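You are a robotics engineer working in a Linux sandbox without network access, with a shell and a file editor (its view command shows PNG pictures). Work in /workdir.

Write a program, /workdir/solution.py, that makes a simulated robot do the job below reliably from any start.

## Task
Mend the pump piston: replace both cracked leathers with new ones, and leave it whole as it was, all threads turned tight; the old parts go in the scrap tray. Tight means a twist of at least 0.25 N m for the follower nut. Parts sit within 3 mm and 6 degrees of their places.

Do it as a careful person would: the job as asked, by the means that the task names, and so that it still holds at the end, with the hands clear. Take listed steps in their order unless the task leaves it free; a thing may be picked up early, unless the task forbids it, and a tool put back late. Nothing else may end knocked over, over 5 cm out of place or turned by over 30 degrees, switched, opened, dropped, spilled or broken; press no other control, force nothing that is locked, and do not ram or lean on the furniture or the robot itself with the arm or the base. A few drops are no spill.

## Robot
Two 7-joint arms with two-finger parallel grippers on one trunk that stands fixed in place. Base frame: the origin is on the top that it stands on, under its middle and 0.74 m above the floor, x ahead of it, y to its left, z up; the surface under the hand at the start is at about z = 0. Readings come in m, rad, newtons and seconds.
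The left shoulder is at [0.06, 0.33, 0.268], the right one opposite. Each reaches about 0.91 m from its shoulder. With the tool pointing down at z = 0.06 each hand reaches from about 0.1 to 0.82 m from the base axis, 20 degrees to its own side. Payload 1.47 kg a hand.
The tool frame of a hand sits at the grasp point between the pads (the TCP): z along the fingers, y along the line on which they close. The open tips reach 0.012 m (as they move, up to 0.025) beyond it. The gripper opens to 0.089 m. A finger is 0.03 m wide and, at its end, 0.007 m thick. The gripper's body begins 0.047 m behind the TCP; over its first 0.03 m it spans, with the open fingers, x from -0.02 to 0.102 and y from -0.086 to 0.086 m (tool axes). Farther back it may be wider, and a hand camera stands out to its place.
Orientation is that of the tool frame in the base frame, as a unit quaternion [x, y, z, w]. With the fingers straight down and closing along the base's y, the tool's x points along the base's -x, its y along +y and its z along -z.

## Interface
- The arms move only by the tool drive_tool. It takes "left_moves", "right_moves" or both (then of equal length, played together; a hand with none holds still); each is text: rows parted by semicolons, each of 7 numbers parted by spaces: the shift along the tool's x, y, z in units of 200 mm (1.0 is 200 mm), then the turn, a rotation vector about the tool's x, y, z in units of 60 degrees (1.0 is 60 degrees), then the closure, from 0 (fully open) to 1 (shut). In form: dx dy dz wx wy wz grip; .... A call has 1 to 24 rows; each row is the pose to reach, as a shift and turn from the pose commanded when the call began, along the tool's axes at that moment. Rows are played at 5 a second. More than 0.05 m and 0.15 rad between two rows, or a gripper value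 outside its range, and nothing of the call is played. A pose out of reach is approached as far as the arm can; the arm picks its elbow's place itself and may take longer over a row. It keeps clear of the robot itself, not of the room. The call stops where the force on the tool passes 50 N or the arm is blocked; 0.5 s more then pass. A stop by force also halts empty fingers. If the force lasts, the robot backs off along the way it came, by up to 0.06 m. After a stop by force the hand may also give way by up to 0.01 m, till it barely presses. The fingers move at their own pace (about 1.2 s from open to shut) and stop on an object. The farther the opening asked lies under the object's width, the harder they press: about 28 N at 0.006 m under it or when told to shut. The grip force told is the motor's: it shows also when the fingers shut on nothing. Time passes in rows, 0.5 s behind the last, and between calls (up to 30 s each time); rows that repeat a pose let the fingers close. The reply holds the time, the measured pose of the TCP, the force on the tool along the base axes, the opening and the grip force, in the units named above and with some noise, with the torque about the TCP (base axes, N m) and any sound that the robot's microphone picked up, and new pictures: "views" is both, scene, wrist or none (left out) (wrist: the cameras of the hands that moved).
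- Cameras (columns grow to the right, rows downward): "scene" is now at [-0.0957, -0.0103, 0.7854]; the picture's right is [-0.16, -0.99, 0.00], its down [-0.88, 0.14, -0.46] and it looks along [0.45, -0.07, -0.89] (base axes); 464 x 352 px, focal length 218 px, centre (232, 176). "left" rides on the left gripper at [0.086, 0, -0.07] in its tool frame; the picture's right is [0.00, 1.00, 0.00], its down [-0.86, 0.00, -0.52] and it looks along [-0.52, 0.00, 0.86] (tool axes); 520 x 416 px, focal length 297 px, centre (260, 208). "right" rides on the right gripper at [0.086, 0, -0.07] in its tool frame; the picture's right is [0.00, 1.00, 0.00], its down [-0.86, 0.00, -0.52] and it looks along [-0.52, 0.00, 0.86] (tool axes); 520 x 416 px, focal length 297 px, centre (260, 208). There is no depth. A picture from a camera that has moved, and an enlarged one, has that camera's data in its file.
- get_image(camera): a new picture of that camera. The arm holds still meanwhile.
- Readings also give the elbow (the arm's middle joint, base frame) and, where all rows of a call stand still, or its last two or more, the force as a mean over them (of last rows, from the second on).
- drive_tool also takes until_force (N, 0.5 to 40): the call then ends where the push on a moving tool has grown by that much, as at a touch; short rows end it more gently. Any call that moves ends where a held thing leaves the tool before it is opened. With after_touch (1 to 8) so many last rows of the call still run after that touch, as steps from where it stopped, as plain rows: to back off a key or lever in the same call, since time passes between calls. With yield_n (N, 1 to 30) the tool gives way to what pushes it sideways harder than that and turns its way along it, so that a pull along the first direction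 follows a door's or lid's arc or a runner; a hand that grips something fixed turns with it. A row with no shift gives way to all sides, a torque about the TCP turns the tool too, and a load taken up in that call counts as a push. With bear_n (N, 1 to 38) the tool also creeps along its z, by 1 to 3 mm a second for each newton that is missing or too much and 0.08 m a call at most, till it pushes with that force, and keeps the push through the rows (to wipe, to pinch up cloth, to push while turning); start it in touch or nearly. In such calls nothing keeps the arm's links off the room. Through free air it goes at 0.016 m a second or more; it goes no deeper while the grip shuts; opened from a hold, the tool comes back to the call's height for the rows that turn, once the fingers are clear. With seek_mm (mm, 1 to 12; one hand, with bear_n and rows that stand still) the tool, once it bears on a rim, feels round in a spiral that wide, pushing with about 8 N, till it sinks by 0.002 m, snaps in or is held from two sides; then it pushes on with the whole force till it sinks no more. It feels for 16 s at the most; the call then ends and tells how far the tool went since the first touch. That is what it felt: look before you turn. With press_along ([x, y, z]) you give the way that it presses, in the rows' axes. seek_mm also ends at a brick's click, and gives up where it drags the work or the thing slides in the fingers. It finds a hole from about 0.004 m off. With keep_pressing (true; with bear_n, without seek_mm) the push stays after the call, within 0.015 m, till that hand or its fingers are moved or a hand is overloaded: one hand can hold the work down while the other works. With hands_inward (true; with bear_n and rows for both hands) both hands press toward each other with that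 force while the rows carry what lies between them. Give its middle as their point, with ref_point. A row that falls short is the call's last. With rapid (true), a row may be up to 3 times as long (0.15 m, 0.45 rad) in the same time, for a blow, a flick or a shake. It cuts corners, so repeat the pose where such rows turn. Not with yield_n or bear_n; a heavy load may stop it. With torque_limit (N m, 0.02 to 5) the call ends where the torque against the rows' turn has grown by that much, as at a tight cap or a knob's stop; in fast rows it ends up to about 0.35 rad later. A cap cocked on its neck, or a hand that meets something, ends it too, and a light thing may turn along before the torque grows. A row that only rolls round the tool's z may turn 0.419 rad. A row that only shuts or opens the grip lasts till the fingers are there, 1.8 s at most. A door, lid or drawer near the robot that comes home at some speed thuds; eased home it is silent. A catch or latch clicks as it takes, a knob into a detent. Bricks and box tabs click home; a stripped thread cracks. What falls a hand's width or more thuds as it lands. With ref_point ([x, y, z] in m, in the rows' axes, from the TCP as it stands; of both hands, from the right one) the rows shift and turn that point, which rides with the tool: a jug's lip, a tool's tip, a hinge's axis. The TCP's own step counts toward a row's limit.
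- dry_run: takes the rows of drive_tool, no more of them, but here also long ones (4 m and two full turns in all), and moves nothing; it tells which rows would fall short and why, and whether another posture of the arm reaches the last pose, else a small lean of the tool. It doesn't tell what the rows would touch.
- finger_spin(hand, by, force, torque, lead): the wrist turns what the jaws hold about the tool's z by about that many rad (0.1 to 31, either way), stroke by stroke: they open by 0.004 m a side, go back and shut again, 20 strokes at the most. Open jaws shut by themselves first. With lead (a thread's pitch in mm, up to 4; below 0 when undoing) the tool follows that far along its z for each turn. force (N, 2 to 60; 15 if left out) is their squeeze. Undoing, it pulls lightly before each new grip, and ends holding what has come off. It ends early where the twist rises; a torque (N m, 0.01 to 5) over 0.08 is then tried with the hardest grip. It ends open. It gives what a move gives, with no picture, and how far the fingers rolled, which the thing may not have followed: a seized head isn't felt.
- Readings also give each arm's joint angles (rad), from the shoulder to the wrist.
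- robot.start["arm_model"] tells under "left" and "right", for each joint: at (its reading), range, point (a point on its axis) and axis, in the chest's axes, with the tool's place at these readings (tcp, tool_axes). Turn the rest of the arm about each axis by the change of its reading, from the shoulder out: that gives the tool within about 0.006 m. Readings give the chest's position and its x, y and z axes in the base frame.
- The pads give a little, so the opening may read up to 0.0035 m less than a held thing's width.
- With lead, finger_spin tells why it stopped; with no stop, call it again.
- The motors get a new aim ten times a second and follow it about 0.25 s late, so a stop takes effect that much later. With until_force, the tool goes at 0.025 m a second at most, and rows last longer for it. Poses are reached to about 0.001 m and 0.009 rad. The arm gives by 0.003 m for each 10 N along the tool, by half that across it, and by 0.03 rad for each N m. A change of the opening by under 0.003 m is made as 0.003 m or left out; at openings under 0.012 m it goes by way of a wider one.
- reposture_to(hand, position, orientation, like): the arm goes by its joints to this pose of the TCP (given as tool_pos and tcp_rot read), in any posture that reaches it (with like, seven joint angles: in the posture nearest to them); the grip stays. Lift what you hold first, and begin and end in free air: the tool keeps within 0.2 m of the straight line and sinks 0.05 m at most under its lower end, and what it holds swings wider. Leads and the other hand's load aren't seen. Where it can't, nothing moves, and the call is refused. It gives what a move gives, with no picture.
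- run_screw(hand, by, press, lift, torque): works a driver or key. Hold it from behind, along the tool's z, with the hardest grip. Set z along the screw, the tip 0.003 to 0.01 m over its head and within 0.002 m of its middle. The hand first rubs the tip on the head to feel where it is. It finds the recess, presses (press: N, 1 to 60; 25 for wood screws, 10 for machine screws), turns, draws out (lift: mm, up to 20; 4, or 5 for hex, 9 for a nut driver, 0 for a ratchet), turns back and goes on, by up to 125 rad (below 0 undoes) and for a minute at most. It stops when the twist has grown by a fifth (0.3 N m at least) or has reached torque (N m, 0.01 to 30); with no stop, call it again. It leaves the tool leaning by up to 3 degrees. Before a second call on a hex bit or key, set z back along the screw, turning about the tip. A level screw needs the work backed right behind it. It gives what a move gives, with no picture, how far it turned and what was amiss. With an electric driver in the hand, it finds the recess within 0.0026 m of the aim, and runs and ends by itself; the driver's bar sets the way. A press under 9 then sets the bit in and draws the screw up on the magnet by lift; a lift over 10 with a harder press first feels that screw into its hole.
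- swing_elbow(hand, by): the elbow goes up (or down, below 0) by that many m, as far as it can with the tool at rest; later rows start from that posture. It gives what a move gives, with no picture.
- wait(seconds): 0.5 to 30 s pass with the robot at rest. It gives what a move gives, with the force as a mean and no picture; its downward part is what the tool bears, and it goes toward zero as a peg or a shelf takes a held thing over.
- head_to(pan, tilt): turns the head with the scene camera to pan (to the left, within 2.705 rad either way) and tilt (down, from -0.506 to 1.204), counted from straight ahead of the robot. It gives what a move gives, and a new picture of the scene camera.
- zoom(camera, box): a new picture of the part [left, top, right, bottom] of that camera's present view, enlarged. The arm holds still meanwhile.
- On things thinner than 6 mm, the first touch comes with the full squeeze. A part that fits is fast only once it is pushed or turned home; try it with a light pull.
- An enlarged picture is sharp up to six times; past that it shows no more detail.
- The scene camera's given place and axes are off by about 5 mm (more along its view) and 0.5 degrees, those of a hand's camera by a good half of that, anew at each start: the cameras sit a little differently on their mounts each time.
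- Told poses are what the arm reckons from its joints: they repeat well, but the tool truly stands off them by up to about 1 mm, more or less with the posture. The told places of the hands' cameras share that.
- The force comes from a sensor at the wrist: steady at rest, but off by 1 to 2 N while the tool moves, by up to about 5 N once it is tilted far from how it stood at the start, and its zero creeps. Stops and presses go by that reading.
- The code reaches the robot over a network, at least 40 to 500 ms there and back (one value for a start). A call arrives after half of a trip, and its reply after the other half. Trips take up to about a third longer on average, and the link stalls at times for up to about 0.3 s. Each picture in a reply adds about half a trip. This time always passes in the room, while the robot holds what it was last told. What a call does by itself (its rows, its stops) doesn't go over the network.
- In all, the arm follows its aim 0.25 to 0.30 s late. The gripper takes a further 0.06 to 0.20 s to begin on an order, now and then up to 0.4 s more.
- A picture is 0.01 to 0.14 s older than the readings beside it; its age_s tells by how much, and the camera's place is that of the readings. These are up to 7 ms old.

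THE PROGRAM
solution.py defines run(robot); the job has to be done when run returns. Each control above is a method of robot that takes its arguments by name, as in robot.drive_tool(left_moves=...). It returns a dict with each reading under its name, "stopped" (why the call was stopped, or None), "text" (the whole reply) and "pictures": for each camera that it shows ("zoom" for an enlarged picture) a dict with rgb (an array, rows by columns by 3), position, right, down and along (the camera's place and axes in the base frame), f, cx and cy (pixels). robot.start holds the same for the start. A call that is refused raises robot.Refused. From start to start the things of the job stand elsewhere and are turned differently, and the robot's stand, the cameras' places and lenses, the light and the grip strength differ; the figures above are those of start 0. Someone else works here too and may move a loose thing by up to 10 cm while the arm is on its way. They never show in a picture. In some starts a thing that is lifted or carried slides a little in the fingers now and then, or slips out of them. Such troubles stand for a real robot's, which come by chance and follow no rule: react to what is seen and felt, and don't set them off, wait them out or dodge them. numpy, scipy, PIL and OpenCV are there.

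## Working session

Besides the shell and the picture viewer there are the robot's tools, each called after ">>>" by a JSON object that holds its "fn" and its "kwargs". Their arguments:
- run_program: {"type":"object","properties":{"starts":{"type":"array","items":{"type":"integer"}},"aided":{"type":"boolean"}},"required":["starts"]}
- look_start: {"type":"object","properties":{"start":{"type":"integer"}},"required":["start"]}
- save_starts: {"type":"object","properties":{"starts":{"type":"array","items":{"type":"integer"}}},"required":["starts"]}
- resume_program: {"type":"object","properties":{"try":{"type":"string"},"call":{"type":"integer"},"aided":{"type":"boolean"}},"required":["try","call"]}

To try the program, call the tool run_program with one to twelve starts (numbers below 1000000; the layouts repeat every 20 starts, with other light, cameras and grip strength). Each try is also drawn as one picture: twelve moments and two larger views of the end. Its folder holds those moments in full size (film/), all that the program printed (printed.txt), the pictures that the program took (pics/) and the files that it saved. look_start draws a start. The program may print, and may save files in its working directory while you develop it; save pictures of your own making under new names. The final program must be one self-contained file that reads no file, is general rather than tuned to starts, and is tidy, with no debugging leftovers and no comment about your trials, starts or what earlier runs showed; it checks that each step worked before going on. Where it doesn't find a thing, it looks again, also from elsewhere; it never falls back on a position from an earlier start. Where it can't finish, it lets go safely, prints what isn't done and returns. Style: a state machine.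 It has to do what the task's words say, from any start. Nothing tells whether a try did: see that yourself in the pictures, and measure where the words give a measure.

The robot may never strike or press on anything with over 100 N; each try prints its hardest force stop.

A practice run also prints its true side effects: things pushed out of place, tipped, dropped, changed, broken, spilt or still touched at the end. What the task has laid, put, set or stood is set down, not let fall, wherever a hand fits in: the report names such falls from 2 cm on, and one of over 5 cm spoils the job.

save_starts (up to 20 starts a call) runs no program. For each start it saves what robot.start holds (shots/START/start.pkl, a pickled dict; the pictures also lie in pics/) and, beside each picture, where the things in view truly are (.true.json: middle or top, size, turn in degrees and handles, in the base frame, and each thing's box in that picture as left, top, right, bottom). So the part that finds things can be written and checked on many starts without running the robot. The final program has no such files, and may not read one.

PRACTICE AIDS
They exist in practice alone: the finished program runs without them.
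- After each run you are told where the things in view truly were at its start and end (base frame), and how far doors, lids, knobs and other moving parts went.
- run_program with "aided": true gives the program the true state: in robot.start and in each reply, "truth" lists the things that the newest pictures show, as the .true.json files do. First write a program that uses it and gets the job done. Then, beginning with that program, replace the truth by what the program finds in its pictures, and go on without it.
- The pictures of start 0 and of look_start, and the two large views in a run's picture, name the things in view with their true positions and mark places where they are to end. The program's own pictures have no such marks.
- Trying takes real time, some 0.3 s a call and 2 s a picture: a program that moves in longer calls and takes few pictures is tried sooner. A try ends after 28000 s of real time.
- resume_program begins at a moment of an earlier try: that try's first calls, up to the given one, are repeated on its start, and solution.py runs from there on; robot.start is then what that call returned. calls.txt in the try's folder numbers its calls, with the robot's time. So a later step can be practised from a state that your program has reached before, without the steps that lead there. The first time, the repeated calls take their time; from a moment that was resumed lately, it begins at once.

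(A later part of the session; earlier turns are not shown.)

>>> {"fn": "run_program", "kwargs": {"starts": [155,156,157,158,159,162,163,164,165,167,169,170]}}

```text
start 155: the program ran to its end; ended at 660 s after 291 calls; force stops 0; side effects: none; picture: runs/058_start155/film.png
truly, at the start (base frame, m): spacer ring middle [0.23, -0.06, 0.117], turned -90.0 degrees; new leather middle [0.207, 0.112, 0.008], turned -54.0 degrees; new leather middle [0.107, 0.134, 0.008], turned -77.0 degrees; follower nut middle [0.23, -0.06, 0.143], turned -90.0 degrees; cracked leather middle [0.23, -0.06, 0.096], turned -90.0 degrees; cracked leather middle [0.23, -0.06, 0.127], turned -90.0 degrees; scrap tray top [0.24, -0.31, 0.004], turned -93.0 degrees; leaflet middle [0.491, -0.163, 0.133], turned -109.0 degrees; scrap tray middle [0.24, -0.31, 0.014], turned -93.0 degrees
truly, at the end (base frame, m): spacer ring middle [0.23, -0.059, 0.117], turned -90.0 degrees; new leather middle [0.23, -0.06, 0.127], turned -56.0 degrees; new leather middle [0.23, -0.06, 0.096], turned -79.0 degrees; follower nut middle [0.23, -0.06, 0.143], turned 12.0 degrees; cracked leather middle [0.238, -0.341, 0.012], turned -89.0 degrees; cracked leather middle [0.242, -0.272, 0.012], turned -88.0 degrees; scrap tray top [0.24, -0.31, 0.004], turned -93.0 degrees
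The piston is mended and the nut is tight.

start 156: the program ran to its end; ended at 900 s after 344 calls; force stops 0; side effects: none; picture: runs/058_start156/film.png
truly, at the start (base frame, m): spacer ring middle [0.23, -0.06, 0.117], turned -90.0 degrees; new leather middle [0.104, 0.02, 0.008], turned -72.0 degrees; new leather middle [0.348, 0.127, 0.008], turned 141.0 degrees; follower nut middle [0.23, -0.06, 0.143], turned -90.0 degrees; cracked leather middle [0.23, -0.06, 0.096], turned -90.0 degrees; cracked leather middle [0.23, -0.06, 0.127], turned -90.0 degrees; scrap tray top [0.24, -0.31, 0.004], turned -93.0 degrees; leaflet middle [0.519, -0.011, 0.133], turned -87.0 degrees; scrap tray middle [0.24, -0.31, 0.014], turned -93.0 degrees
truly, at the end (base frame, m): spacer ring middle [0.23, -0.06, 0.117], turned -90.0 degrees; new leather middle [0.23, -0.06, 0.127], turned -44.0 degrees; new leather middle [0.23, -0.06, 0.096], turned 94.0 degrees; follower nut middle [0.23, -0.06, 0.143], turned 25.0 degrees; cracked leather middle [0.238, -0.342, 0.012], turned -89.0 degrees; cracked leather middle [0.243, -0.272, 0.012], turned -88.0 degrees; scrap tray top [0.24, -0.31, 0.004], turned -93.0 degrees
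unscrew: the nut does not come off
The piston is mended and the nut is tight.

start 157: the program ran to its end; ended at 747 s after 372 calls; force stops 0; side effects: none; picture: runs/058_start157/film.png
truly, at the start (base frame, m): new leather middle [0.072, 0.189, 0.008], turned 151.0 degrees; new leather middle [0.27, 0.202, 0.008], turned 142.0 degrees; follower nut middle [0.18, 0.09, 0.143], turned -90.0 degrees; cracked leather middle [0.18, 0.09, 0.096], turned -90.0 degrees; cracked leather middle [0.18, 0.09, 0.127], turned -90.0 degrees; scrap tray top [0.19, -0.16, 0.004], turned -93.0 degrees; leaflet middle [0.506, -0.041, 0.133], turned -85.0 degrees
truly, at the end (base frame, m): new leather middle [0.18, 0.09, 0.096], turned 180.0 degrees; new leather middle [0.18, 0.09, 0.127], turned 141.0 degrees; follower nut middle [0.18, 0.09, 0.143], turned 1.0 degrees; cracked leather middle [0.189, -0.193, 0.012], turned -88.0 degrees; cracked leather middle [0.192, -0.122, 0.012], turned -88.0 degrees; scrap tray top [0.19, -0.16, 0.004], turned -93.0 degrees
The piston is mended and the nut is tight.

start 158: the program ran to its end; ended at 890 s after 338 calls; force stops 0; side effects: none; picture: runs/058_start158/film.png
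truly, at the start (base frame, m): spacer ring middle [0.28, -0.21, 0.117], turned -90.0 degrees; new leather middle [0.107, 0.033, 0.008], turned -26.0 degrees; new leather middle [0.312, 0.0, 0.008], turned -159.0 degrees; follower nut middle [0.28, -0.21, 0.143], turned -90.0 degrees; cracked leather middle [0.28, -0.21, 0.096], turned -90.0 degrees; cracked leather middle [0.28, -0.21, 0.127], turned -90.0 degrees; scrap tray top [0.29, -0.46, 0.004], turned -93.0 degrees; leaflet middle [0.472, -0.266, 0.133], turned -89.0 degrees; scrap tray middle [0.29, -0.46, 0.014], turned -93.0 degrees
truly, at the end (base frame, m): spacer ring middle [0.28, -0.21, 0.117], turned -35.0 degrees; new leather middle [0.28, -0.21, 0.127], turned -36.0 degrees; new leather middle [0.28, -0.21, 0.096], turned -161.0 degrees; follower nut middle [0.28, -0.21, 0.143], turned -63.0 degrees; cracked leather middle [0.287, -0.492, 0.012], turned -110.0 degrees; cracked leather middle [0.292, -0.42, 0.012], turned -88.0 degrees; scrap tray top [0.29, -0.46, 0.004], turned -93.0 degrees
unscrew: stopped in row 2 (right hand): the held thing left the tool
thread_on: stopped in row 7 (right hand): the held thing left the tool
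The piston is mended and the nut is tight.

start 159: the program ran to its end; ended at 619 s after 283 calls; force stops 0; side effects: none; picture: runs/058_start159/film.png
truly, at the start (base frame, m): spacer ring middle [0.28, -0.11, 0.117], turned -90.0 degrees; new leather middle [0.377, -0.017, 0.008], turned -101.0 degrees; new leather middle [0.365, 0.218, 0.008], turned 167.0 degrees; follower nut middle [0.28, -0.11, 0.143], turned -90.0 degrees; cracked leather middle [0.28, -0.11, 0.096], turned -90.0 degrees; cracked leather middle [0.28, -0.11, 0.127], turned -90.0 degrees; scrap tray top [0.29, -0.36, 0.004], turned -93.0 degrees; leaflet middle [0.54, -0.019, 0.133], turned -87.0 degrees; scrap tray middle [0.29, -0.36, 0.014], turned -93.0 degrees
truly, at the end (base frame, m): spacer ring middle [0.28, -0.11, 0.117], turned -89.0 degrees; new leather middle [0.279, -0.11, 0.096], turned -163.0 degrees; new leather middle [0.28, -0.111, 0.127], turned 150.0 degrees; follower nut middle [0.28, -0.11, 0.143], turned -126.0 degrees; cracked leather middle [0.287, -0.39, 0.012], turned -88.0 degrees; cracked leather middle [0.292, -0.319, 0.012], turned -89.0 degrees; scrap tray top [0.29, -0.36, 0.004], turned -93.0 degrees
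The piston is mended and the nut is tight.

start 162: the program ran to its end; ended at 645 s after 262 calls; force stops 0; side effects: none; picture: runs/058_start162/film.png
truly, at the start (base frame, m): spacer ring middle [0.28, -0.11, 0.117], turned -90.0 degrees; new leather middle [0.21, 0.155, 0.008], turned -79.0 degrees; new leather middle [0.334, 0.134, 0.008], turned 43.0 degrees; follower nut middle [0.28, -0.11, 0.143], turned -90.0 degrees; cracked leather middle [0.28, -0.11, 0.096], turned -90.0 degrees; cracked leather middle [0.28, -0.11, 0.127], turned -90.0 degrees; scrap tray top [0.29, -0.36, 0.004], turned -93.0 degrees; leaflet middle [0.523, 0.014, 0.133], turned -87.0 degrees; scrap tray middle [0.29, -0.36, 0.014], turned -93.0 degrees
truly, at the end (base frame, m): spacer ring middle [0.28, -0.109, 0.117], turned -90.0 degrees; new leather middle [0.28, -0.11, 0.096], turned -81.0 degrees; new leather middle [0.28, -0.11, 0.127], turned 41.0 degrees; follower nut middle [0.28, -0.11, 0.143], turned -149.0 degrees; cracked leather middle [0.289, -0.392, 0.012], turned -88.0 degrees; cracked leather middle [0.294, -0.316, 0.012], turned -88.0 degrees; scrap tray top [0.29, -0.36, 0.004], turned -93.0 degrees
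The piston is mended and the nut is tight.

start 163: the program ran to its end; ended at 636 s after 269 calls; force stops 0; side effects: none; picture: runs/058_start163/film.png
truly, at the start (base frame, m): new leather middle [0.191, 0.091, 0.008], turned -48.0 degrees; new leather middle [0.277, 0.014, 0.008], turned 145.0 degrees; follower nut middle [0.276, -0.092, 0.143], turned -45.0 degrees; cracked leather middle [0.276, -0.092, 0.096], turned -45.0 degrees; cracked leather middle [0.276, -0.092, 0.127], turned -45.0 degrees; scrap tray top [0.46, -0.262, 0.004], turned -48.0 degrees; leaflet middle [0.501, 0.043, 0.133], turned -40.0 degrees
truly, at the end (base frame, m): spacer ring middle [0.276, -0.091, 0.117], turned -44.0 degrees; new leather middle [0.276, -0.092, 0.127], turned -50.0 degrees; new leather middle [0.276, -0.092, 0.096], turned 144.0 degrees; follower nut middle [0.276, -0.092, 0.143], turned 43.0 degrees; cracked leather middle [0.481, -0.287, 0.012], turned -28.0 degrees; cracked leather middle [0.435, -0.233, 0.012], turned -28.0 degrees; scrap tray top [0.46, -0.262, 0.004], turned -48.0 degrees
The piston is mended and the nut is tight.

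start 164: the program ran to its end; ended at 584 s after 258 calls; force stops 0; side effects: none; picture: runs/058_start164/film.png
truly, at the start (base frame, m): spacer ring middle [0.28, -0.11, 0.117], turned -90.0 degrees; new leather middle [0.221, 0.025, 0.008], turned 76.0 degrees; new leather middle [0.228, 0.216, 0.008], turned -147.0 degrees; follower nut middle [0.28, -0.11, 0.143], turned -90.0 degrees; cracked leather middle [0.28, -0.11, 0.096], turned -90.0 degrees; cracked leather middle [0.28, -0.11, 0.127], turned -90.0 degrees; scrap tray top [0.29, -0.36, 0.004], turned -93.0 degrees; leaflet middle [0.548, -0.047, 0.133], turned -103.0 degrees; scrap tray middle [0.29, -0.36, 0.014], turned -93.0 degrees
truly, at the end (base frame, m): spacer ring middle [0.28, -0.11, 0.117], turned -90.0 degrees; new leather middle [0.28, -0.109, 0.096], turned 74.0 degrees; new leather middle [0.28, -0.11, 0.127], turned -148.0 degrees; follower nut middle [0.28, -0.11, 0.143], turned 79.0 degrees; cracked leather middle [0.289, -0.394, 0.012], turned -81.0 degrees; cracked leather middle [0.296, -0.324, 0.012], turned -88.0 degrees; scrap tray top [0.29, -0.36, 0.004], turned -93.0 degrees
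The piston is mended and the nut is tight.

start 165: the program ran to its end; ended at 715 s after 276 calls; force stops 0; side effects: none; picture: runs/058_start165/film.png
truly, at the start (base frame, m): new leather middle [0.196, 0.059, 0.008], turned -108.0 degrees; new leather middle [0.329, 0.059, 0.008], turned -116.0 degrees; follower nut middle [0.28, -0.11, 0.143], turned -90.0 degrees; cracked leather middle [0.28, -0.11, 0.096], turned -90.0 degrees; cracked leather middle [0.28, -0.11, 0.127], turned -90.0 degrees; scrap tray top [0.29, -0.36, 0.004], turned -93.0 degrees; leaflet middle [0.592, -0.067, 0.133], turned -92.0 degrees; scrap tray middle [0.29, -0.36, 0.014], turned -93.0 degrees
truly, at the end (base frame, m): spacer ring middle [0.28, -0.109, 0.117], turned -90.0 degrees; new leather middle [0.28, -0.11, 0.096], turned -110.0 degrees; new leather middle [0.28, -0.11, 0.127], turned -117.0 degrees; follower nut middle [0.28, -0.11, 0.143], turned 53.0 degrees; cracked leather middle [0.289, -0.392, 0.012], turned -88.0 degrees; cracked leather middle [0.292, -0.322, 0.012], turned -88.0 degrees; scrap tray top [0.29, -0.36, 0.004], turned -93.0 degrees
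The piston is mended and the nut is tight.

start 167: the program ran to its end; ended at 554 s after 243 calls; force stops 0; side effects: none; picture: runs/058_start167/film.png
truly, at the start (base frame, m): spacer ring middle [0.28, -0.11, 0.117], turned -90.0 degrees; new leather middle [0.327, 0.094, 0.008], turned 120.0 degrees; new leather middle [0.167, -0.073, 0.008], turned -7.0 degrees; follower nut middle [0.28, -0.11, 0.143], turned -90.0 degrees; cracked leather middle [0.28, -0.11, 0.096], turned -90.0 degrees; cracked leather middle [0.28, -0.11, 0.127], turned -90.0 degrees; scrap tray top [0.29, -0.36, 0.004], turned -93.0 degrees; leaflet middle [0.515, -0.208, 0.133], turned -90.0 degrees; scrap tray middle [0.29, -0.36, 0.014], turned -93.0 degrees
truly, at the end (base frame, m): spacer ring middle [0.28, -0.109, 0.117], turned -90.0 degrees; new leather middle [0.28, -0.11, 0.127], turned 119.0 degrees; new leather middle [0.28, -0.11, 0.096], turned -39.0 degrees; follower nut middle [0.28, -0.11, 0.143], turned -130.0 degrees; cracked leather middle [0.29, -0.394, 0.012], turned -88.0 degrees; cracked leather middle [0.295, -0.324, 0.012], turned -88.0 degrees; scrap tray top [0.29, -0.36, 0.004], turned -93.0 degrees
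The piston is mended and the nut is tight.

start 169: the program ran to its end; ended at 657 s after 355 calls; force stops 0; side effects: none; picture: runs/058_start169/film.png
truly, at the start (base frame, m): new leather middle [0.317, 0.104, 0.008], turned -11.0 degrees; new leather middle [0.218, 0.19, 0.008], turned -93.0 degrees; follower nut middle [0.23, -0.06, 0.143], turned -90.0 degrees; cracked leather middle [0.23, -0.06, 0.096], turned -90.0 degrees; cracked leather middle [0.23, -0.06, 0.127], turned -90.0 degrees; scrap tray top [0.24, -0.31, 0.004], turned -93.0 degrees; leaflet middle [0.556, -0.083, 0.133], turned -84.0 degrees; scrap tray middle [0.24, -0.31, 0.014], turned -93.0 degrees
truly, at the end (base frame, m): spacer ring middle [0.23, -0.06, 0.117], turned -90.0 degrees; new leather middle [0.23, -0.06, 0.127], turned -13.0 degrees; new leather middle [0.23, -0.06, 0.096], turned -97.0 degrees; follower nut middle [0.23, -0.06, 0.143], turned -5.0 degrees; cracked leather middle [0.238, -0.343, 0.012], turned -88.0 degrees; cracked leather middle [0.243, -0.272, 0.012], turned -89.0 degrees; scrap tray top [0.24, -0.31, 0.004], turned -93.0 degrees
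fetch: stopped in row 15 (right hand): the force on the tool changed by as much as was asked
thread_on: stopped in row 6 (right hand): the held thing left the tool
The piston is mended and the nut is tight.

start 170: the program ran to its end; ended at 637 s after 284 calls; force stops 0; side effects: none; picture: runs/058_start170/film.png
truly, at the start (base frame, m): spacer ring middle [0.23, -0.06, 0.117], turned -90.0 degrees; new leather middle [0.289, 0.272, 0.008], turned -67.0 degrees; new leather middle [0.342, 0.006, 0.008], turned -139.0 degrees; follower nut middle [0.23, -0.06, 0.143], turned -90.0 degrees; cracked leather middle [0.23, -0.06, 0.096], turned -90.0 degrees; cracked leather middle [0.23, -0.06, 0.127], turned -90.0 degrees; scrap tray top [0.24, -0.31, 0.004], turned -93.0 degrees; leaflet middle [0.528, -0.131, 0.133], turned -97.0 degrees; scrap tray middle [0.24, -0.31, 0.014], turned -93.0 degrees
truly, at the end (base frame, m): new leather middle [0.231, -0.06, 0.096], turned -69.0 degrees; new leather middle [0.23, -0.06, 0.127], turned -141.0 degrees; follower nut middle [0.23, -0.06, 0.143], turned -169.0 degrees; cracked leather middle [0.24, -0.343, 0.012], turned -88.0 degrees; cracked leather middle [0.244, -0.27, 0.012], turned -88.0 degrees; scrap tray top [0.24, -0.31, 0.004], turned -93.0 degrees
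The piston is mended and the nut is tight.
```

```bash
cd /workdir && ls && python3 an.py 058 | grep -v weak | cut -c1-170 | head -80
```

```text
an.py
build.py
cal.pkl
cal_an.py
cal_an2.py
cal_data.py
cal_show.py
dev.py
dl.sh
drop.py
dv.py
e1.py
e2.py
e3.py
e4.py
ed.py
explore_old.py
lg.sh
lib.py
lint.py
main.py
mg.py
mk.py
mont.py
off.py
pics
pk.py
pv.py
rp.py
runs
shots
sl.py
solution.py
src
src_v1
src_v2
src_v3
src_v4
src_v5
start0
t1.py
t10.py
t11.py
t12.py
t13.py
t14.py
t15.py
t16.py
t17.py
t18.py
t19.py
t2.py
t20.py
t21.py
t22.py
t23.py
t24.py
t25.py
t26.py
t27.py
t28.py
t29.py
t3.py
t4.py
t5.py
t6.py
t7.py
t8.py
t9.py
tab.py
vt.py
x1.py
058_start155 spins 4 y 0.04..0.19  real 382 s
058_start156 spins 9 y -0.34..-0.12  real 555 s
     unscrew: #62 p12 TROUBLE the nut does not come off ['unscrew']
     #152 p25 lay_aside spacer: held -4.8 -0.3 6.6 t2.8
     thread_on lower new leather: #228 p36 drive_tool stopped in row 5 (right hand): TOUCH
     thread_on upper new leather: #291 p51 drive_tool stopped in row 6 (right hand): TOUCH
     thread_on upper new leather: #292 p51 drive_tool the right tool went since the first touch: [-0.0007, -0.0012, -0.0149] | stopped in row 4 (right hand): it sank and 
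058_start157 spins 5 y 0.23..0.33  real 479 s
     #234 p31 fetch lower new leather: held -0.3 0.3 12.0 t11.1
     #240 p33 lay_aside lower new leather: held -0.3 0.3 12.0 t11.2
058_start158 spins 8 y 0.02..0.14  real 503 s
     unscrew: #47 p9 drive_tool stopped in row 2 (right hand): the held thing left the tool
     unscrew: #47 p9 TROUBLE stopped in row 2 (right hand): the held thing left the tool ['unscrew', 'lift_off', 'move']
     thread_on spacer: #208 p40 drive_tool heard: thud | stopped in row 7 (right hand): the held thing left the tool
     thread_on spacer: #208 p40 TROUBLE stopped in row 7 (right hand): the held thing left the tool ['thread_on', 'travel', 'follow', 'move']
     #238 p49 thread_on spacer: held 0.6 0.1 7.6 t-4.9
     #259 p55 thread_on upper new leather: held 0.4 0.1 3.5 t0.2
     #265 p57 lay_aside upper new leather: held 0.4 0.1 3.5 t0.2
058_start159 spins 4 y 0.18..0.28  real 371 s
058_start162 spins 5 y -0.15..-0.05  real 359 s
     #100 p20 lay_aside spacer: held -0.8 -0.1 18.4 t-0.3
058_start163 spins 4 y -0.15..-0.02  real 349 s
058_start164 spins 5 y 0.06..0.19  real 351 s
     #184 p39 thread_on spacer: held 1.3 0.2 2.0 t-2.3
     thread_on upper new leather: #212 p46 drive_tool stopped in row 5 (right hand): TOUCH
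     thread_on upper new leather: #213 p46 drive_tool the right tool went since the first touch: [-0.0007, -0.0014, -0.0149] | stopped in row 4 (right hand): it sank and 
058_start165 spins 4 y -0.05..0.07  real 381 s
058_start167 spins 4 y -0.01..0.16  real 327 s
058_start169 spins 5 y 0.01..0.15  real 409 s
     fetch lower new leather: #191 p29 drive_tool stopped in row 15 (right hand): TOUCH
     fetch lower new leather: #191 p29 TROUBLE stopped in row 15 (right hand): the force on the tool changed by as much as was asked ['fetch', 'move']
     thread_on upper new leather: #276 p50 drive_tool stopped in row 5 (right hand): TOUCH
     thread_on upper new leather: #277 p50 drive_tool the right tool went since the first touch: [-0.0001, -0.0009, -0.0101] | stopped in row 4 (right hand): it sank and 
     thread_on follower nut: #296 p56 drive_tool heard: thud | stopped in row 6 (right hand): the held thing left the tool
     thread_on follower nut: #296 p56 TROUBLE stopped in row 6 (right hand): the held thing left the tool ['thread_on', 'travel', 'follow', 'move']
058_start170 spins 4 y -0.02..0.18  real 366 s
```

```bash
cd /workdir && wc -l src/*.py && cat src/f_job.py
```

```text
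   62 src/a_head.py
  299 src/b_vision.py
   97 src/c_find.py
  310 src/d_arm.py
  272 src/e_bench.py
  654 src/f_job.py
 1694 total


# ------------------------------------------------------------------ the job

APPROACH = 0.07         # from this height over its goal the hand goes straight down
LEEWAY = 6 * MM         # a goal has to be in reach this far to each side
MOST_STEPS, MOST_REPEATS = 200, 8           # the job is given up after so many states, or the same trouble so often


class Job:
    """The state machine. Each state does one step and checks it; what is known picks the next."""

    def __init__(self, robot):
        self.robot = robot
        self.arms = [Arm(robot, 'right'), Arm(robot, 'left')]
        self.arm = self.holder = None               # the arm that works on the piston, the arm that holds a part
        self.home_yaw = 0.0
        self.bench = Bench()
        self.held_top = self.held_axis = None       # the held part in the tool frame
        self.crooked = False                        # it cannot be made out how that part lies
        self.calibrated = self.tight = self.inspected = False

    def run(self):
        state, troubles = self.survey, Counter()
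        for _ in range(MOST_STEPS):
            try:
                state = state() or self.next_state()
            except (Trouble, self.robot.Refused) as trouble:
                print(f'{state.__name__}: {trouble}')
                state = self.regroup if isinstance(trouble, OutOfReach) else self.recover
                troubles[str(trouble)] += 1
            if state is None or MOST_REPEATS in troubles.values():
                break
        self.finish()

    def next_state(self):
        bench = self.bench
        if self.arm is None:
            return self.survey
        if not self.calibrated:
            return self.calibrate
        if bench.held:
            if bench.held.scrap:
                return self.scrap
            if bench.held.shape is UPTURNED and self.held_well():
                return self.turn_over
            return self.thread_on if bench.stripped and self.holder is self.arm and self.held_well() else self.lay_aside
        if bench.lost():
            return self.search
        if self.wanted():
            return self.fetch
        if not bench.stripped:
            return self.unscrew if bench.stack[-1] is bench.nut else self.pull_off
        if not self.tight:
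            return self.tighten
        return None if self.inspected else self.inspect

    def wanted(self):
        """The loose part that has to be picked up next, if any."""
        bench = self.bench
        for part in bench.old:
            if part not in bench.stack and part not in bench.scrapped:
                return part
        return bench.mended[len(bench.stack)] if bench.stripped and len(bench.stack) < len(SEATS) else None

    # ---- ways for the hand

    def route(self, arm, goal, *then):
        """A clear way up, across and down to goal that the arm can follow, and on to the poses after it."""
        points = hand_points(arm.gap)
        start = arm.pose
        hub = np.array([0.3, (start.position[1] + goal.position[1]) / 2, 0.0])
        for detour in (False, True):
            for height in TRAVEL_HEIGHTS:
                level = max(height, goal.position[2])
                across = [Pose(hub + level * UP, goal.turn)] * detour + [goal.at_height(level)]
                route = [start.at_height(max(level, start.position[2])), *across]
                swept = arm.sweep(route[0], route[1:], 0.025)
                if self.bench.clearance(np.concatenate([pose.to_base(points) for pose in swept])) > 0.025:
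                    if arm.can_follow([*route, goal, *then]):
                        return [*route, goal]
                    break
        return None

    def follow(self, arm, route):
        """Go along a route; far from the work, where things may stand that are not known, by touch."""
        for pose in route:
            if not arm.pose.is_near(pose, 3 * MM, 0.02):
                far = self.bench.plate and np.linalg.norm(pose.position[:2] - self.bench.stud[:2]) > 0.5
                arm.move(pose, **{'until_force': 15} if far else {})
                self.check_hold()

    def travel(self, arm, goal):
        self.make_way_for(arm)
        route = self.route(arm, goal)
        if route is None:
            raise OutOfReach('no way leads there')
        self.follow(arm, route)

    def make_way_for(self, arm):
        for other in self.arms:
            if other is not arm:
                other.park()
        if arm and (arm.parked or abs(arm.joints[2]) > 0.9) and not self.bench.held:
            arm.straighten()

    def options(self, arm, poses, gap, apart_from=None):
        """Of the poses (as lopsidedness, yaw, lean, pose), those at which the hand has room, the handiest first."""
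        points, options = hand_points(gap), []
        for lopsided, yaw, lean, pose in poses:
            hand = pose.to_base(points)
            room = min(self.bench.clearance(hand + rise * UP, apart_from) for rise in (0.0, APPROACH))
            wrist = abs(arm.wrist_at(pose))
            if room > 4 * MM and hand[:, 2].min() > 0 and wrist < 2.8:
                cost = 0.3 * abs(wrap(yaw - self.home_yaw)) + 10 * lopsided + 120 * max(0.0, 0.022 - room) \
                    + 2 * max(0.0, wrist - 2.2) + 3 * sum(pose.is_near(goal, 0.25, 0.4) for goal in arm.missed)
                options.append((cost, yaw, lean, pose))
        return sorted(options, key=lambda option: option[0])

    def plan(self, arm, options):
        """The first option that the arm can reach: its yaw, its lean and the way to above it."""
        for _, yaw, lean, pose in options:
            square = [Pose(pose.position + LEEWAY * np.array([x, y, -0.7]), pose.turn)
                      for x, y in ((1, 1), (1, -1), (-1, -1), (-1, 1))]
            route = self.route(arm, pose.raised(APPROACH), *square, pose, pose.at_height(TRAVEL_HEIGHTS[0]))
            if route:
                return yaw, lean, route
        return None

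    def carrying(self, top, yaw, lean=0.0):
        """The pose at which the held part has its top face there, level but for the lean."""
        turn = pointing_down(yaw)
        turn = tilt_onto(turn.apply(self.held_axis), UP) * turn * Rotation.from_euler('y', lean)
        return Pose(top - turn.apply(self.held_top), turn).raised(self.bench.held.shape.radius * abs(np.sin(lean)))

    def resting(self, spot, yaw, lean):
        """The pose at which the held part touches down on a spot, or the finger tips where they stand out under it."""
        part = self.bench.held
        pose = self.carrying(spot + part.shape.height * UP, yaw, lean)
        return pose.raised(max(0.0, spot[2] + 0.5 * MM - pose.to_base(finger_points(part.width))[:, 2].min()))

    def placings(self, spot, yaws):
        """The ways to set the held part down on a spot."""
        return ((abs(lean), yaw, lean, self.resting(spot, yaw, lean)) for lean in LEANS[:3] for yaw in yaws)

    def over_piston(self, z):
        return Pose(self.bench.on_axis(z), pointing_down(self.home_yaw))

    # ---- holding

    def grip(self, arm, part):
        arm.shut()
        if abs(arm.gap - part.width) > 4 * MM:
            if part in self.bench.stack:
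                self.bench.lose(part, part.top)
            elif part is not self.bench.held:
                part.doubt()
            raise Trouble(f'the fingers did not close on the {part.name}')
        self.take_hold(arm, part)

    def take_hold(self, arm, part):
        top, axis = part.face_for(arm.pose.turn)
        self.bench.held, self.holder, self.crooked = part, arm, False
        self.held_top = arm.pose.to_tool(top) * [1, 0, 1]
        self.held_axis = unit(arm.pose.turn.inv().apply(axis) * [1, 0, 1])
        arm.closure = 1.0

    def has_dropped(self):
        return self.bench.held and self.holder.gap < self.bench.held.width - 8 * MM

    def check_hold(self):
        if self.has_dropped():
            raise Trouble(f'the {self.bench.held.name} has left the fingers')

    def measure_held(self):
        """See how the part lies in the fingers."""
        arm, part = self.holder, self.bench.held
        view = arm.look_closely(arm.pose.to_base(self.held_top - 6 * MM * self.held_axis))
        top, axis = arm.pose.to_base(self.held_top), arm.pose.turn.apply(self.held_axis)
        shapes = part.shapes if part.fallen else [part.shape]
        x, y, z = arm.pose.turn.as_matrix().T
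        for reach in (1, 3):
            freedoms = [shift(x, reach * 5 * MM), shift(y, MM), shift(z, reach * 4 * MM, 1.3 * MM),
                        tilt(y, reach * 0.15)]
            fits = {shape: fit_ring(view, self.bench.round_stud(shape, top), top, axis, freedoms) for shape in shapes}
            shape, fit = max(fits.items(), key=lambda item: item[1].support)
            self.crooked = fit.support < 0.42
            if not self.crooked:
                part.shape = shape
                self.held_top, self.held_axis = arm.pose.to_tool(fit.top), arm.pose.turn.inv().apply(fit.axis)
                return
        arm.shut()
        self.check_hold()

    def held_well(self):
        part = self.bench.held
        depth = tip_length(part.width) - self.held_top[2]
        return not self.crooked and self.held_axis[2] < -np.cos(0.12) and abs(self.held_top[0]) < 7 * MM \
            and abs(depth - part.grip_depth) < 5.5 * MM

    def let_go(self):
        arm, part = self.holder, self.bench.held
        part.stand_at(arm.pose.to_base(self.held_top))
        arm.open_to(arm.gap + 9 * MM)
        self.bench.held = None

    def set_down(self, spot, yaw, lean):
        """Lower the held part till it stands on that spot, let go and draw back."""
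        arm, part = self.holder, self.bench.held
        self.follow(arm, [self.resting(spot, yaw, lean).raised(0.045)])
        self.measure_held()
        goal = self.resting(spot, yaw, lean)
        stopped = arm.glide(goal.raised(8 * MM + arm.slack), 5 * MM, until_force=4) \
            or arm.glide(goal.raised(-12 * MM - arm.slack), 2 * MM, until_force=2)
        self.check_hold()
        if not stopped or arm.pose.position[2] - goal.position[2] > (0.03 if self.crooked else 7 * MM + arm.slack):
            raise Trouble(f'the {part.name} did not come to rest where it should')
        self.let_go()
        if self.crooked:
            self.bench.lose(part, spot)
            raise Trouble(f'the {part.name} lay crooked in the fingers and has to be taken anew')
        part.top[2] = spot[2] + part.shape.height
        arm.move(arm.pose.raised(APPROACH), 0.015)

    # ---- looking

    def head_views(self, around):
        """The head's picture and enlarged parts of it, each with the means to enlarge a spot."""
        self.make_way_for(None)
        head = View(self.robot.head_to(pan=0.0, tilt=1.1)['pictures']['scene']).balance(around)

        def enlarge(point, half=0.05):
            view = View(self.robot.zoom(camera='scene', box=head.box_round(point, half))['pictures']['zoom'])
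            view.colour -= head.table
            return view

        yield head, enlarge
        for ahead, side in ((0, 0), (0, 0.25), (0, -0.25), (-0.25, 0)):
            yield enlarge(np.array([around[0] + ahead, around[1] + side, 0.03]), 0.27), enlarge

    def hand_views(self, around):
        """A hand's pictures from above one place after another, each with the means to enlarge a spot."""
        for ahead, side in ((0, 0), (-0.12, 0.12), (0.12, -0.12), (-0.12, -0.2), (0, 0.25), (0, -0.45), (0, 0.45)):
            place = np.array([max(around[0] + ahead, 0.18), around[1] + side, 0.36])
            arm = self.arms[int(place[1] > 0.3)]
            self.make_way_for(arm)
            route = self.route(arm, Pose(place, pointing_down(arm.outward * np.pi / 2, 0.5)))
            if route:
                self.follow(arm, route)
                arm.open_to(FULL_GAP)
                yield arm.look(), partial(arm.look_closely, half=0.05)

    def views(self, around):
        return (view for view, _ in itertools.chain(self.head_views(around), self.hand_views(around)))

    def find_loose(self, part, view, enlarge, around, reach):
        bench = self.bench
        if not part.fallen and bench.find_level(view, part, around, reach):
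            return True
        return any(bench.find_tumbled(enlarge(place), part, place, needed)
                   for place, needed in bench.likely_places(view, part, around, reach))

    def sight_loose(self, arm, part):
        """Look at a loose part. Returns how far it lies from where it was thought to be, or its rim does."""
        before, axis = part.centre, part.axis
        if not arm.lens.shows(arm.pose.to_tool(before)):
            return 0.0
        if not self.find_loose(part, arm.look(), arm.look_closely, before, 0.14):
            part.doubt()
            raise Trouble(f'the {part.name} is not where it was')
        return max(np.linalg.norm(part.centre - before), part.shape.radius * np.linalg.norm(np.cross(part.axis, axis)))

    def sight_on_piston(self, part, z, reach):
        """Look for a part on the stud near that height, and measure how high it stands."""
        top = self.bench.on_axis(z)
        view = self.arm.look_closely(top)
        fit = fit_ring(view, self.bench.round_stud(part.shape, top), top, UP, [*sliding(MM), shift(UP, reach)])
        off = fit.top - top
        if not is_sure(fit, part.tint, 0.47) or np.hypot(off[0], off[1]) > 3 * MM or abs(off[2]) > reach + MM:
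            return False
        part.stand_at(self.bench.on_axis(fit.top[2]))
        return True

    def sight_nut(self):
        nut = self.bench.nut
        if not self.sight_on_piston(nut, nut.top[2], 0.012):
            self.bench.lose(nut, nut.top)
            raise Trouble('the nut is not seen on the piston')

    # ---- states: getting ready

    def survey(self):
        """Find the leaflet, the piston, the tray and the new leathers, and choose the arm."""
        bench, middle = self.bench, np.array([0.27, 0.0, 0.0])
        for view in self.views(middle):
            if not bench.leaflet:
                bench.find_leaflet(view)
            if not bench.tray:
                bench.find_tray(view)
            if not view.shows_parts:
                continue
            if not bench.plate:
                bench.find_piston(view)
            for part in bench.new:
                if bench.plate and part.missing:
                    bench.find_level(view, part, bench.stud, 0.55)
            if bench.leaflet and bench.tray and bench.plate and not bench.lost():
                break
        else:
            raise Trouble('the leaflet, the piston, the tray or a new leather is not found')
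        to_the_left = (bench.stud[1] + bench.tray.y) / 2 > 0.1
        for arm, turn in itertools.product(self.arms[::-1] if to_the_left else self.arms, (1.6, 2.2, 1.0)):
            self.make_way_for(arm)
< truncated lines 321-341 >
...t = fit_ring(view, NUT_ON_STUD, nut, UP, freedoms)
            if fit.support < 0.6:
                self.arm = bench.plate = None
                raise Trouble('the nut is not seen on the piston')
            nut = nut if sightings else fit.top
            sightings.append((view.position, view.axes, appearance(view.position, view.axes, fit.top)))

        def misfit(unknowns):
            error, top = unknowns[:6], np.append(unknowns[6:], SEATS[-1])
            misses = [appearance(*remount(*told, error), top) - seen for *told, seen in sightings[1:]]
            return np.array([*np.ravel(misses), *error[:3] / (4 * MM), *error[3:] / 0.006])

        solution = least_squares(misfit, np.append(np.zeros(6), nut[:2]), x_scale=MM, loss='soft_l1', f_scale=1.5)
        if np.sum(np.abs(solution.fun) > 4) > 1:
            raise Trouble('the looks at the nut disagree')
        arm.mount_error, arm.slack = solution.x[:6], 0.0
        bench.place_piston(*solution.x[6:], bench.plate.yaw)
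        self.calibrated = True

    # ---- states: taking the piston apart

    def reach_round(self, part):
        """Bring the open fingers down round a part on the piston."""
        arm = self.arm
        goal = part.gripping(self.home_yaw)
        if np.linalg.norm(goal.position - arm.pose.position) < 0.012 and arm.gap > part.width + 6 * MM:
            arm.open_to(part.width + 0.016)
            arm.move(goal)
        else:
            self.travel(arm, self.over_piston(0.195))
            arm.open_to(part.width + 0.016)
            arm.move(goal, 5 * MM, until_force=5)
        arm.settle(goal)

    def unscrew(self):
        """Turn the nut off its thread and lift it."""
        arm, nut = self.arm, self.bench.nut
        for _ in range(5):
            self.reach_round(nut)
            if 'come off' in arm.spin(by=-31, force=30, lead=-1.4):
                break
            self.sight_nut()
        else:
            raise Trouble('the nut does not come off')
        nut.top = arm.pose.to_base([0, 0, tip_length(nut.width) - nut.grip_depth])
        self.take_hold(arm, nut)
        self.lift_off()

    def pull_off(self):
        """Lift the top leather or the spacer off the stud."""
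        part = self.bench.stack[-1]
        self.reach_round(part)
        self.grip(self.arm, part)
        self.lift_off()

    def lift_off(self):
        arm, part = self.arm, self.bench.stack.pop()
        rise = STUD_TOP + 6 * MM + part.shape.height - part.top[2]
        arm.move(arm.pose.raised(max(rise, 5 * MM)), 5 * MM, until_force=15)
        self.check_hold()
        arm.move(arm.pose.at_height(TRAVEL_HEIGHTS[0]), 0.02)
        self.measure_held()

    def free_spots(self):
        """Places on the table near the piston with room for the held part and the hand, the handiest first."""
        bench, part, spots = self.bench, self.bench.held, []
        for radius, angle in itertools.product((0.13, 0.16, 0.19, 0.22), YAWS):
            spot = bench.on_axis(0.0) + radius * np.array([np.cos(angle), np.sin(angle), 0.0])
            room, robot_room = bench.clearance(spot[None]), room_to_robot(spot)
            if room > 0.05 and robot_room > 0.14 and spot[0] > 0.1 and not bench.floor_at(spot):
                options = self.options(self.holder, self.placings(spot, YAWS[::3]), part.width + 0.016)
                if options:
                    cost = options[0][0] + 4 * radius + 20 * max(0.0, 0.085 - room) \
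                        + 10 * max(0.0, 0.22 - robot_room) + 30 * self.arm.strain_at(spot)
                    spots.append((cost, spot, options))
        return [entry[1:] for entry in sorted(spots, key=lambda entry: entry[0])]

    def lay_aside(self):
        """Set the held part down on a bare spot: to keep it for later, or to take it anew."""
        arm, part = self.holder, self.bench.held
        covered = []
        for spot, options in self.free_spots()[:20]:
            plan = all(np.linalg.norm(spot - other) > 0.05 for other in covered) and self.plan(arm, options[:3])
            if plan:
                yaw, lean, route = plan
                self.follow(arm, route[:-1])
                if is_bare(arm.look(), spot):
                    self.set_down(spot, yaw, lean)
                    self.sight_loose(arm, part)
                    return
                covered.append(spot)
        raise OutOfReach(f'there is no free spot for the {part.name}')

    def scrap(self):
        """Set a cracked leather down in the free half of the tray."""
        bench, arm, part = self.bench, self.holder, self.bench.held
        for _ in range(4):
            before = bench.tray
            slots = [before.to_base([way * 0.036, 0, TRAY_FLOOR]) for way in (1, -1)]
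            spot = max(slots, key=lambda slot: bench.clearance(slot[None] + 0.04 * UP)
                       - 0.01 * np.linalg.norm(slot - bench.stud))
            plan = self.plan(arm, self.options(arm, self.placings(spot, YAWS), part.width + 9 * MM))
            if plan is None:
                if arm is not self.arm or not self.held_well():
                    return self.lay_aside
                raise OutOfReach('the tray is out of reach')
            yaw, lean, route = plan
            self.follow(arm, route[:-1])
            if not bench.find_tray(arm.look()):
                self.search_tray()
            elif np.linalg.norm(bench.tray.to_own(spot) - before.to_own(spot)) < 5 * MM:
                break
        else:
            raise Trouble('the tray does not stay in its place')
        self.set_down(spot, yaw, lean)
        bench.scrapped.append(part)
        if not bench.is_in_tray(arm.look(), part):
            bench.lose(part, part.top)

    def search_tray(self):
        if not any(self.bench.find_tray(view) for view in self.views(self.bench.tray.to_base(np.zeros(3)))):
            raise Trouble('the tray is not found')

    # ---- states: building it up

    def hover_over(self, arm, part):
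        """Bring the open hand over a loose part. Returns the yaw and lean to take it with, or None if out of reach."""
        gap = part.width + 0.014
        self.make_way_for(arm)
        for _ in range(4):
            plan = self.plan(arm, self.options(arm, part.grips(), gap, part))
            if plan is None and arm.pose.position[2] < FREE_AIR:        # the present posture may be the obstacle
                arm.straighten()
                plan = self.plan(arm, self.options(arm, part.grips(), gap, part))
            if plan is None:
                return None
            yaw, lean, route = plan
            self.follow(arm, route[:-1])
            arm.open_to(gap)
            shape = part.shape
            if self.sight_loose(arm, part) < LEEWAY and part.shape is shape:
                return yaw, lean
        raise Trouble(f'the {part.name} does not stay in its place')

    def fetch(self):
        """Pick a loose part up, looking at it again on the way down."""
        part = self.wanted()
        for arm in sorted(self.arms, key=lambda each: each.strain_at(part.top) - 0.03 * (each is self.arm)):
            grip = self.hover_over(arm, part)
            if grip:
                break
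        else:
            part.doubt()
            raise OutOfReach(f'no hand reaches the {part.name}')
        gently = {'step': 5 * MM, 'until_force': 4}
        for height in (APPROACH, 0.0):
            arm.move(part.gripping(*grip).raised(height), **gently if part.fallen or not height else {})
            if (height or not part.fallen) and self.sight_loose(arm, part) > 5 * MM + arm.slack:
                raise Trouble(f'the {part.name} has moved')
        arm.settle(part.gripping(*grip), 0.6 * MM)
        self.grip(arm, part)
        arm.move(arm.pose.raised(0.04), 0.01, **{'until_force': 15} if part.fallen else {})
        self.measure_held()

    def turn_over(self):
        """Hand a leather that lies cup up to the other hand, which takes it from the opposite side."""
        giver, part = self.holder, self.bench.held
        taker = next(arm for arm in self.arms if arm is not giver)
        level = pointing_down(giver.outward * np.pi / 2, np.pi / 2)
        giver.straighten()
        self.follow(giver, [Pose(np.array([0.30, 0.02 * giver.outward, 0.42]), level)])
        self.measure_held()
        if self.crooked:
            return
        part.top, part.axis = giver.pose.to_base(self.held_top), giver.pose.turn.apply(self.held_axis)
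        across = unit(np.cross(giver.pose.turn.apply([0, 1, 0]), part.axis))
        turn = Rotation.from_matrix(np.transpose([np.cross(across, part.axis), across, part.axis]))
        if turn.apply([1, 0, 0])[0] < 0:
            turn = turn * Rotation.from_euler('z', np.pi)
        beyond = part.shape.height - part.grip_depth + tip_length(part.width)
        taking = Pose(part.top - beyond * part.axis, turn)
        taker.open_to(part.width + 0.016)
        taker.straighten()
        try:
            taker.move(Pose(taking.to_base([0, 0, -0.08]), turn))
            taker.move(taking, 4 * MM, until_force=4)
            taker.settle(taking, 0.6 * MM)
            part.turn_over()
            self.grip(taker, part)
            giver.open_to(FULL_GAP)
        finally:
            if self.holder is giver:
                part.shape = UPTURNED
                taker.open_to(FULL_GAP)
            for arm in (taker, giver):
                arm.glide(Pose(arm.pose.to_base([0, 0, -0.05]), arm.pose.turn), 0.01)
        giver.park()
        taker.straighten()
        self.measure_held()

    def slide_down(self, seat):
        """Lower the held part along the stud, feeling for the way if it sticks. Returns whether it is seen there."""
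        arm = self.arm

        def height():
            return arm.pose.to_base(self.held_top)[2] - seat

        stopped = arm.glide(arm.pose.raised(-height()), 2.25 * MM, until_force=12)
        self.check_hold()
        if stopped and height() > 2 * MM:
            arm.drive([arm.pose] * 4, bear_n=8, seek_mm=3)
        self.measure_held()
        return not self.crooked and abs(height()) < 2.5 * MM

    def thread_on(self):
        """Slide the held part down the stud onto its seat."""
        bench, arm, part = self.bench, self.arm, self.bench.held
        self.travel(arm, self.carrying(bench.on_axis(STUD_TOP + part.shape.height + 0.012), self.home_yaw))
        self.measure_held()
        if not self.held_well():
            return
        seat = bench.next_seat(part)
        mouth = STUD_TOP + part.shape.inner[-1][1] + 2.5 * MM
        start = self.carrying(bench.on_axis(mouth), self.home_yaw)
        arm.move(start, 5 * MM, until_force=6)
        arm.settle(start)
        if not any(self.slide_down(seat) for _ in range(2)):
            raise Trouble(f'the {part.name} does not go down onto its seat')
        self.let_go()
        part.stand_at(bench.on_axis(part.top[2]))
        if part is not bench.nut:
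            arm.move(arm.pose.at_height(0.2), 0.015)
            if not self.sight_on_piston(part, seat, 6 * MM):
                bench.lose(part, part.top)
                raise Trouble(f'the {part.name} is not seen on its seat')
        bench.stack.append(part)

    def tighten(self):
        """Run the nut down its thread till the twist is there, and see that it sits on the leather."""
        arm, nut = self.arm, self.bench.nut
        for _ in range(5):
            self.reach_round(nut)
            stopped = arm.spin(by=31, force=30, lead=1.5, torque=TIGHTEN_TO)
            self.sight_nut()
            if 'torque asked for' in stopped:
                if abs(nut.top[2] - SEATS[-1]) > 1.5 * MM:
                    print('The nut binds above its seat and is set on anew.')
                    return self.unscrew
                self.tight = True
                return None
        raise Trouble('the nut does not get tight')

    def inspect(self):
        """A last look with the hands clear: the cracked leathers have to lie in the tray."""
        bench = self.bench
        self.arm.draw_back()
        around = bench.tray.to_base(np.zeros(3))
        view = next((view for view in self.views(around) if view.shows_parts and bench.find_tray(view)), None)
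        if view is None:
            raise Trouble('the tray is not found')
        for part in bench.old:
            if not bench.is_in_tray(view, part):
                bench.lose(part, part.top)
        self.inspected = not bench.lost()

    # ---- states: when something has gone wrong

    def recover(self):
        """Get the hands clear, and note a part that has left the fingers."""
        bench = self.bench
        if bench.held:
            self.holder.shut()
        if self.has_dropped():
            bench.lose(bench.held, self.holder.pose.position)
        for arm in self.arms:
            if not arm.parked:
                if not (bench.held and arm is self.holder):
                    arm.open_to(max(arm.gap + 6 * MM, 0.06))
                arm.draw_back()

    def regroup(self):
        """Get the hands clear and start again from upright postures."""
        self.recover()
        for arm in self.arms:
            if not arm.parked:
                arm.straighten()

    def search(self):
        """Find a part that has fallen or has been moved: round the stud, perched on its top, or on the table."""
        bench, part = self.bench, self.bench.lost()
        around = part.top
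        if part.fallen and len(bench.stack) < len(SEATS) and np.linalg.norm(around[:2] - bench.stud[:2]) < 0.06:
            self.travel(self.arm, self.over_piston(0.2))
            if self.sight_on_piston(part, bench.next_seat(part), 6 * MM):
                bench.stack.append(part)
                return None if part is bench.nut else self.pull_off
            if bench.find_tumbled(self.arm.look_closely(bench.stud, 0.05), part, bench.stud, 0.55):
                return None
        near, wide = self.hand_views(around), self.head_views(around)
        for view, enlarge in itertools.chain(itertools.islice(near, 1), wide, near):
            if view.shows_parts and self.find_loose(part, view, enlarge, view.aim, 0.45):
                return None
        raise Trouble(f'the {part.name} is not found')

    def finish(self):
        """Set down what is still in hand, take the hands away and say how things stand."""
        bench = self.bench
        if bench.held:
            self.holder.glide(self.holder.pose.at_height(0.0), 5 * MM, until_force=4)
            self.let_go()
        for arm in self.arms:
            arm.draw_back()
        self.make_way_for(None)
        undone = [f'the {part.name} is not in the scrap tray' for part in bench.old if part not in bench.scrapped]
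        undone += [f'the {part.name} is not on the piston' for part in bench.mended if part not in bench.stack]
        undone += ['the nut is not turned tight'] * (not self.tight)
        print('Not done: ' + '; '.join(undone) + '.' if undone else 'The piston is mended and the nut is tight.')


def run(robot):
    Job(robot).run()
```

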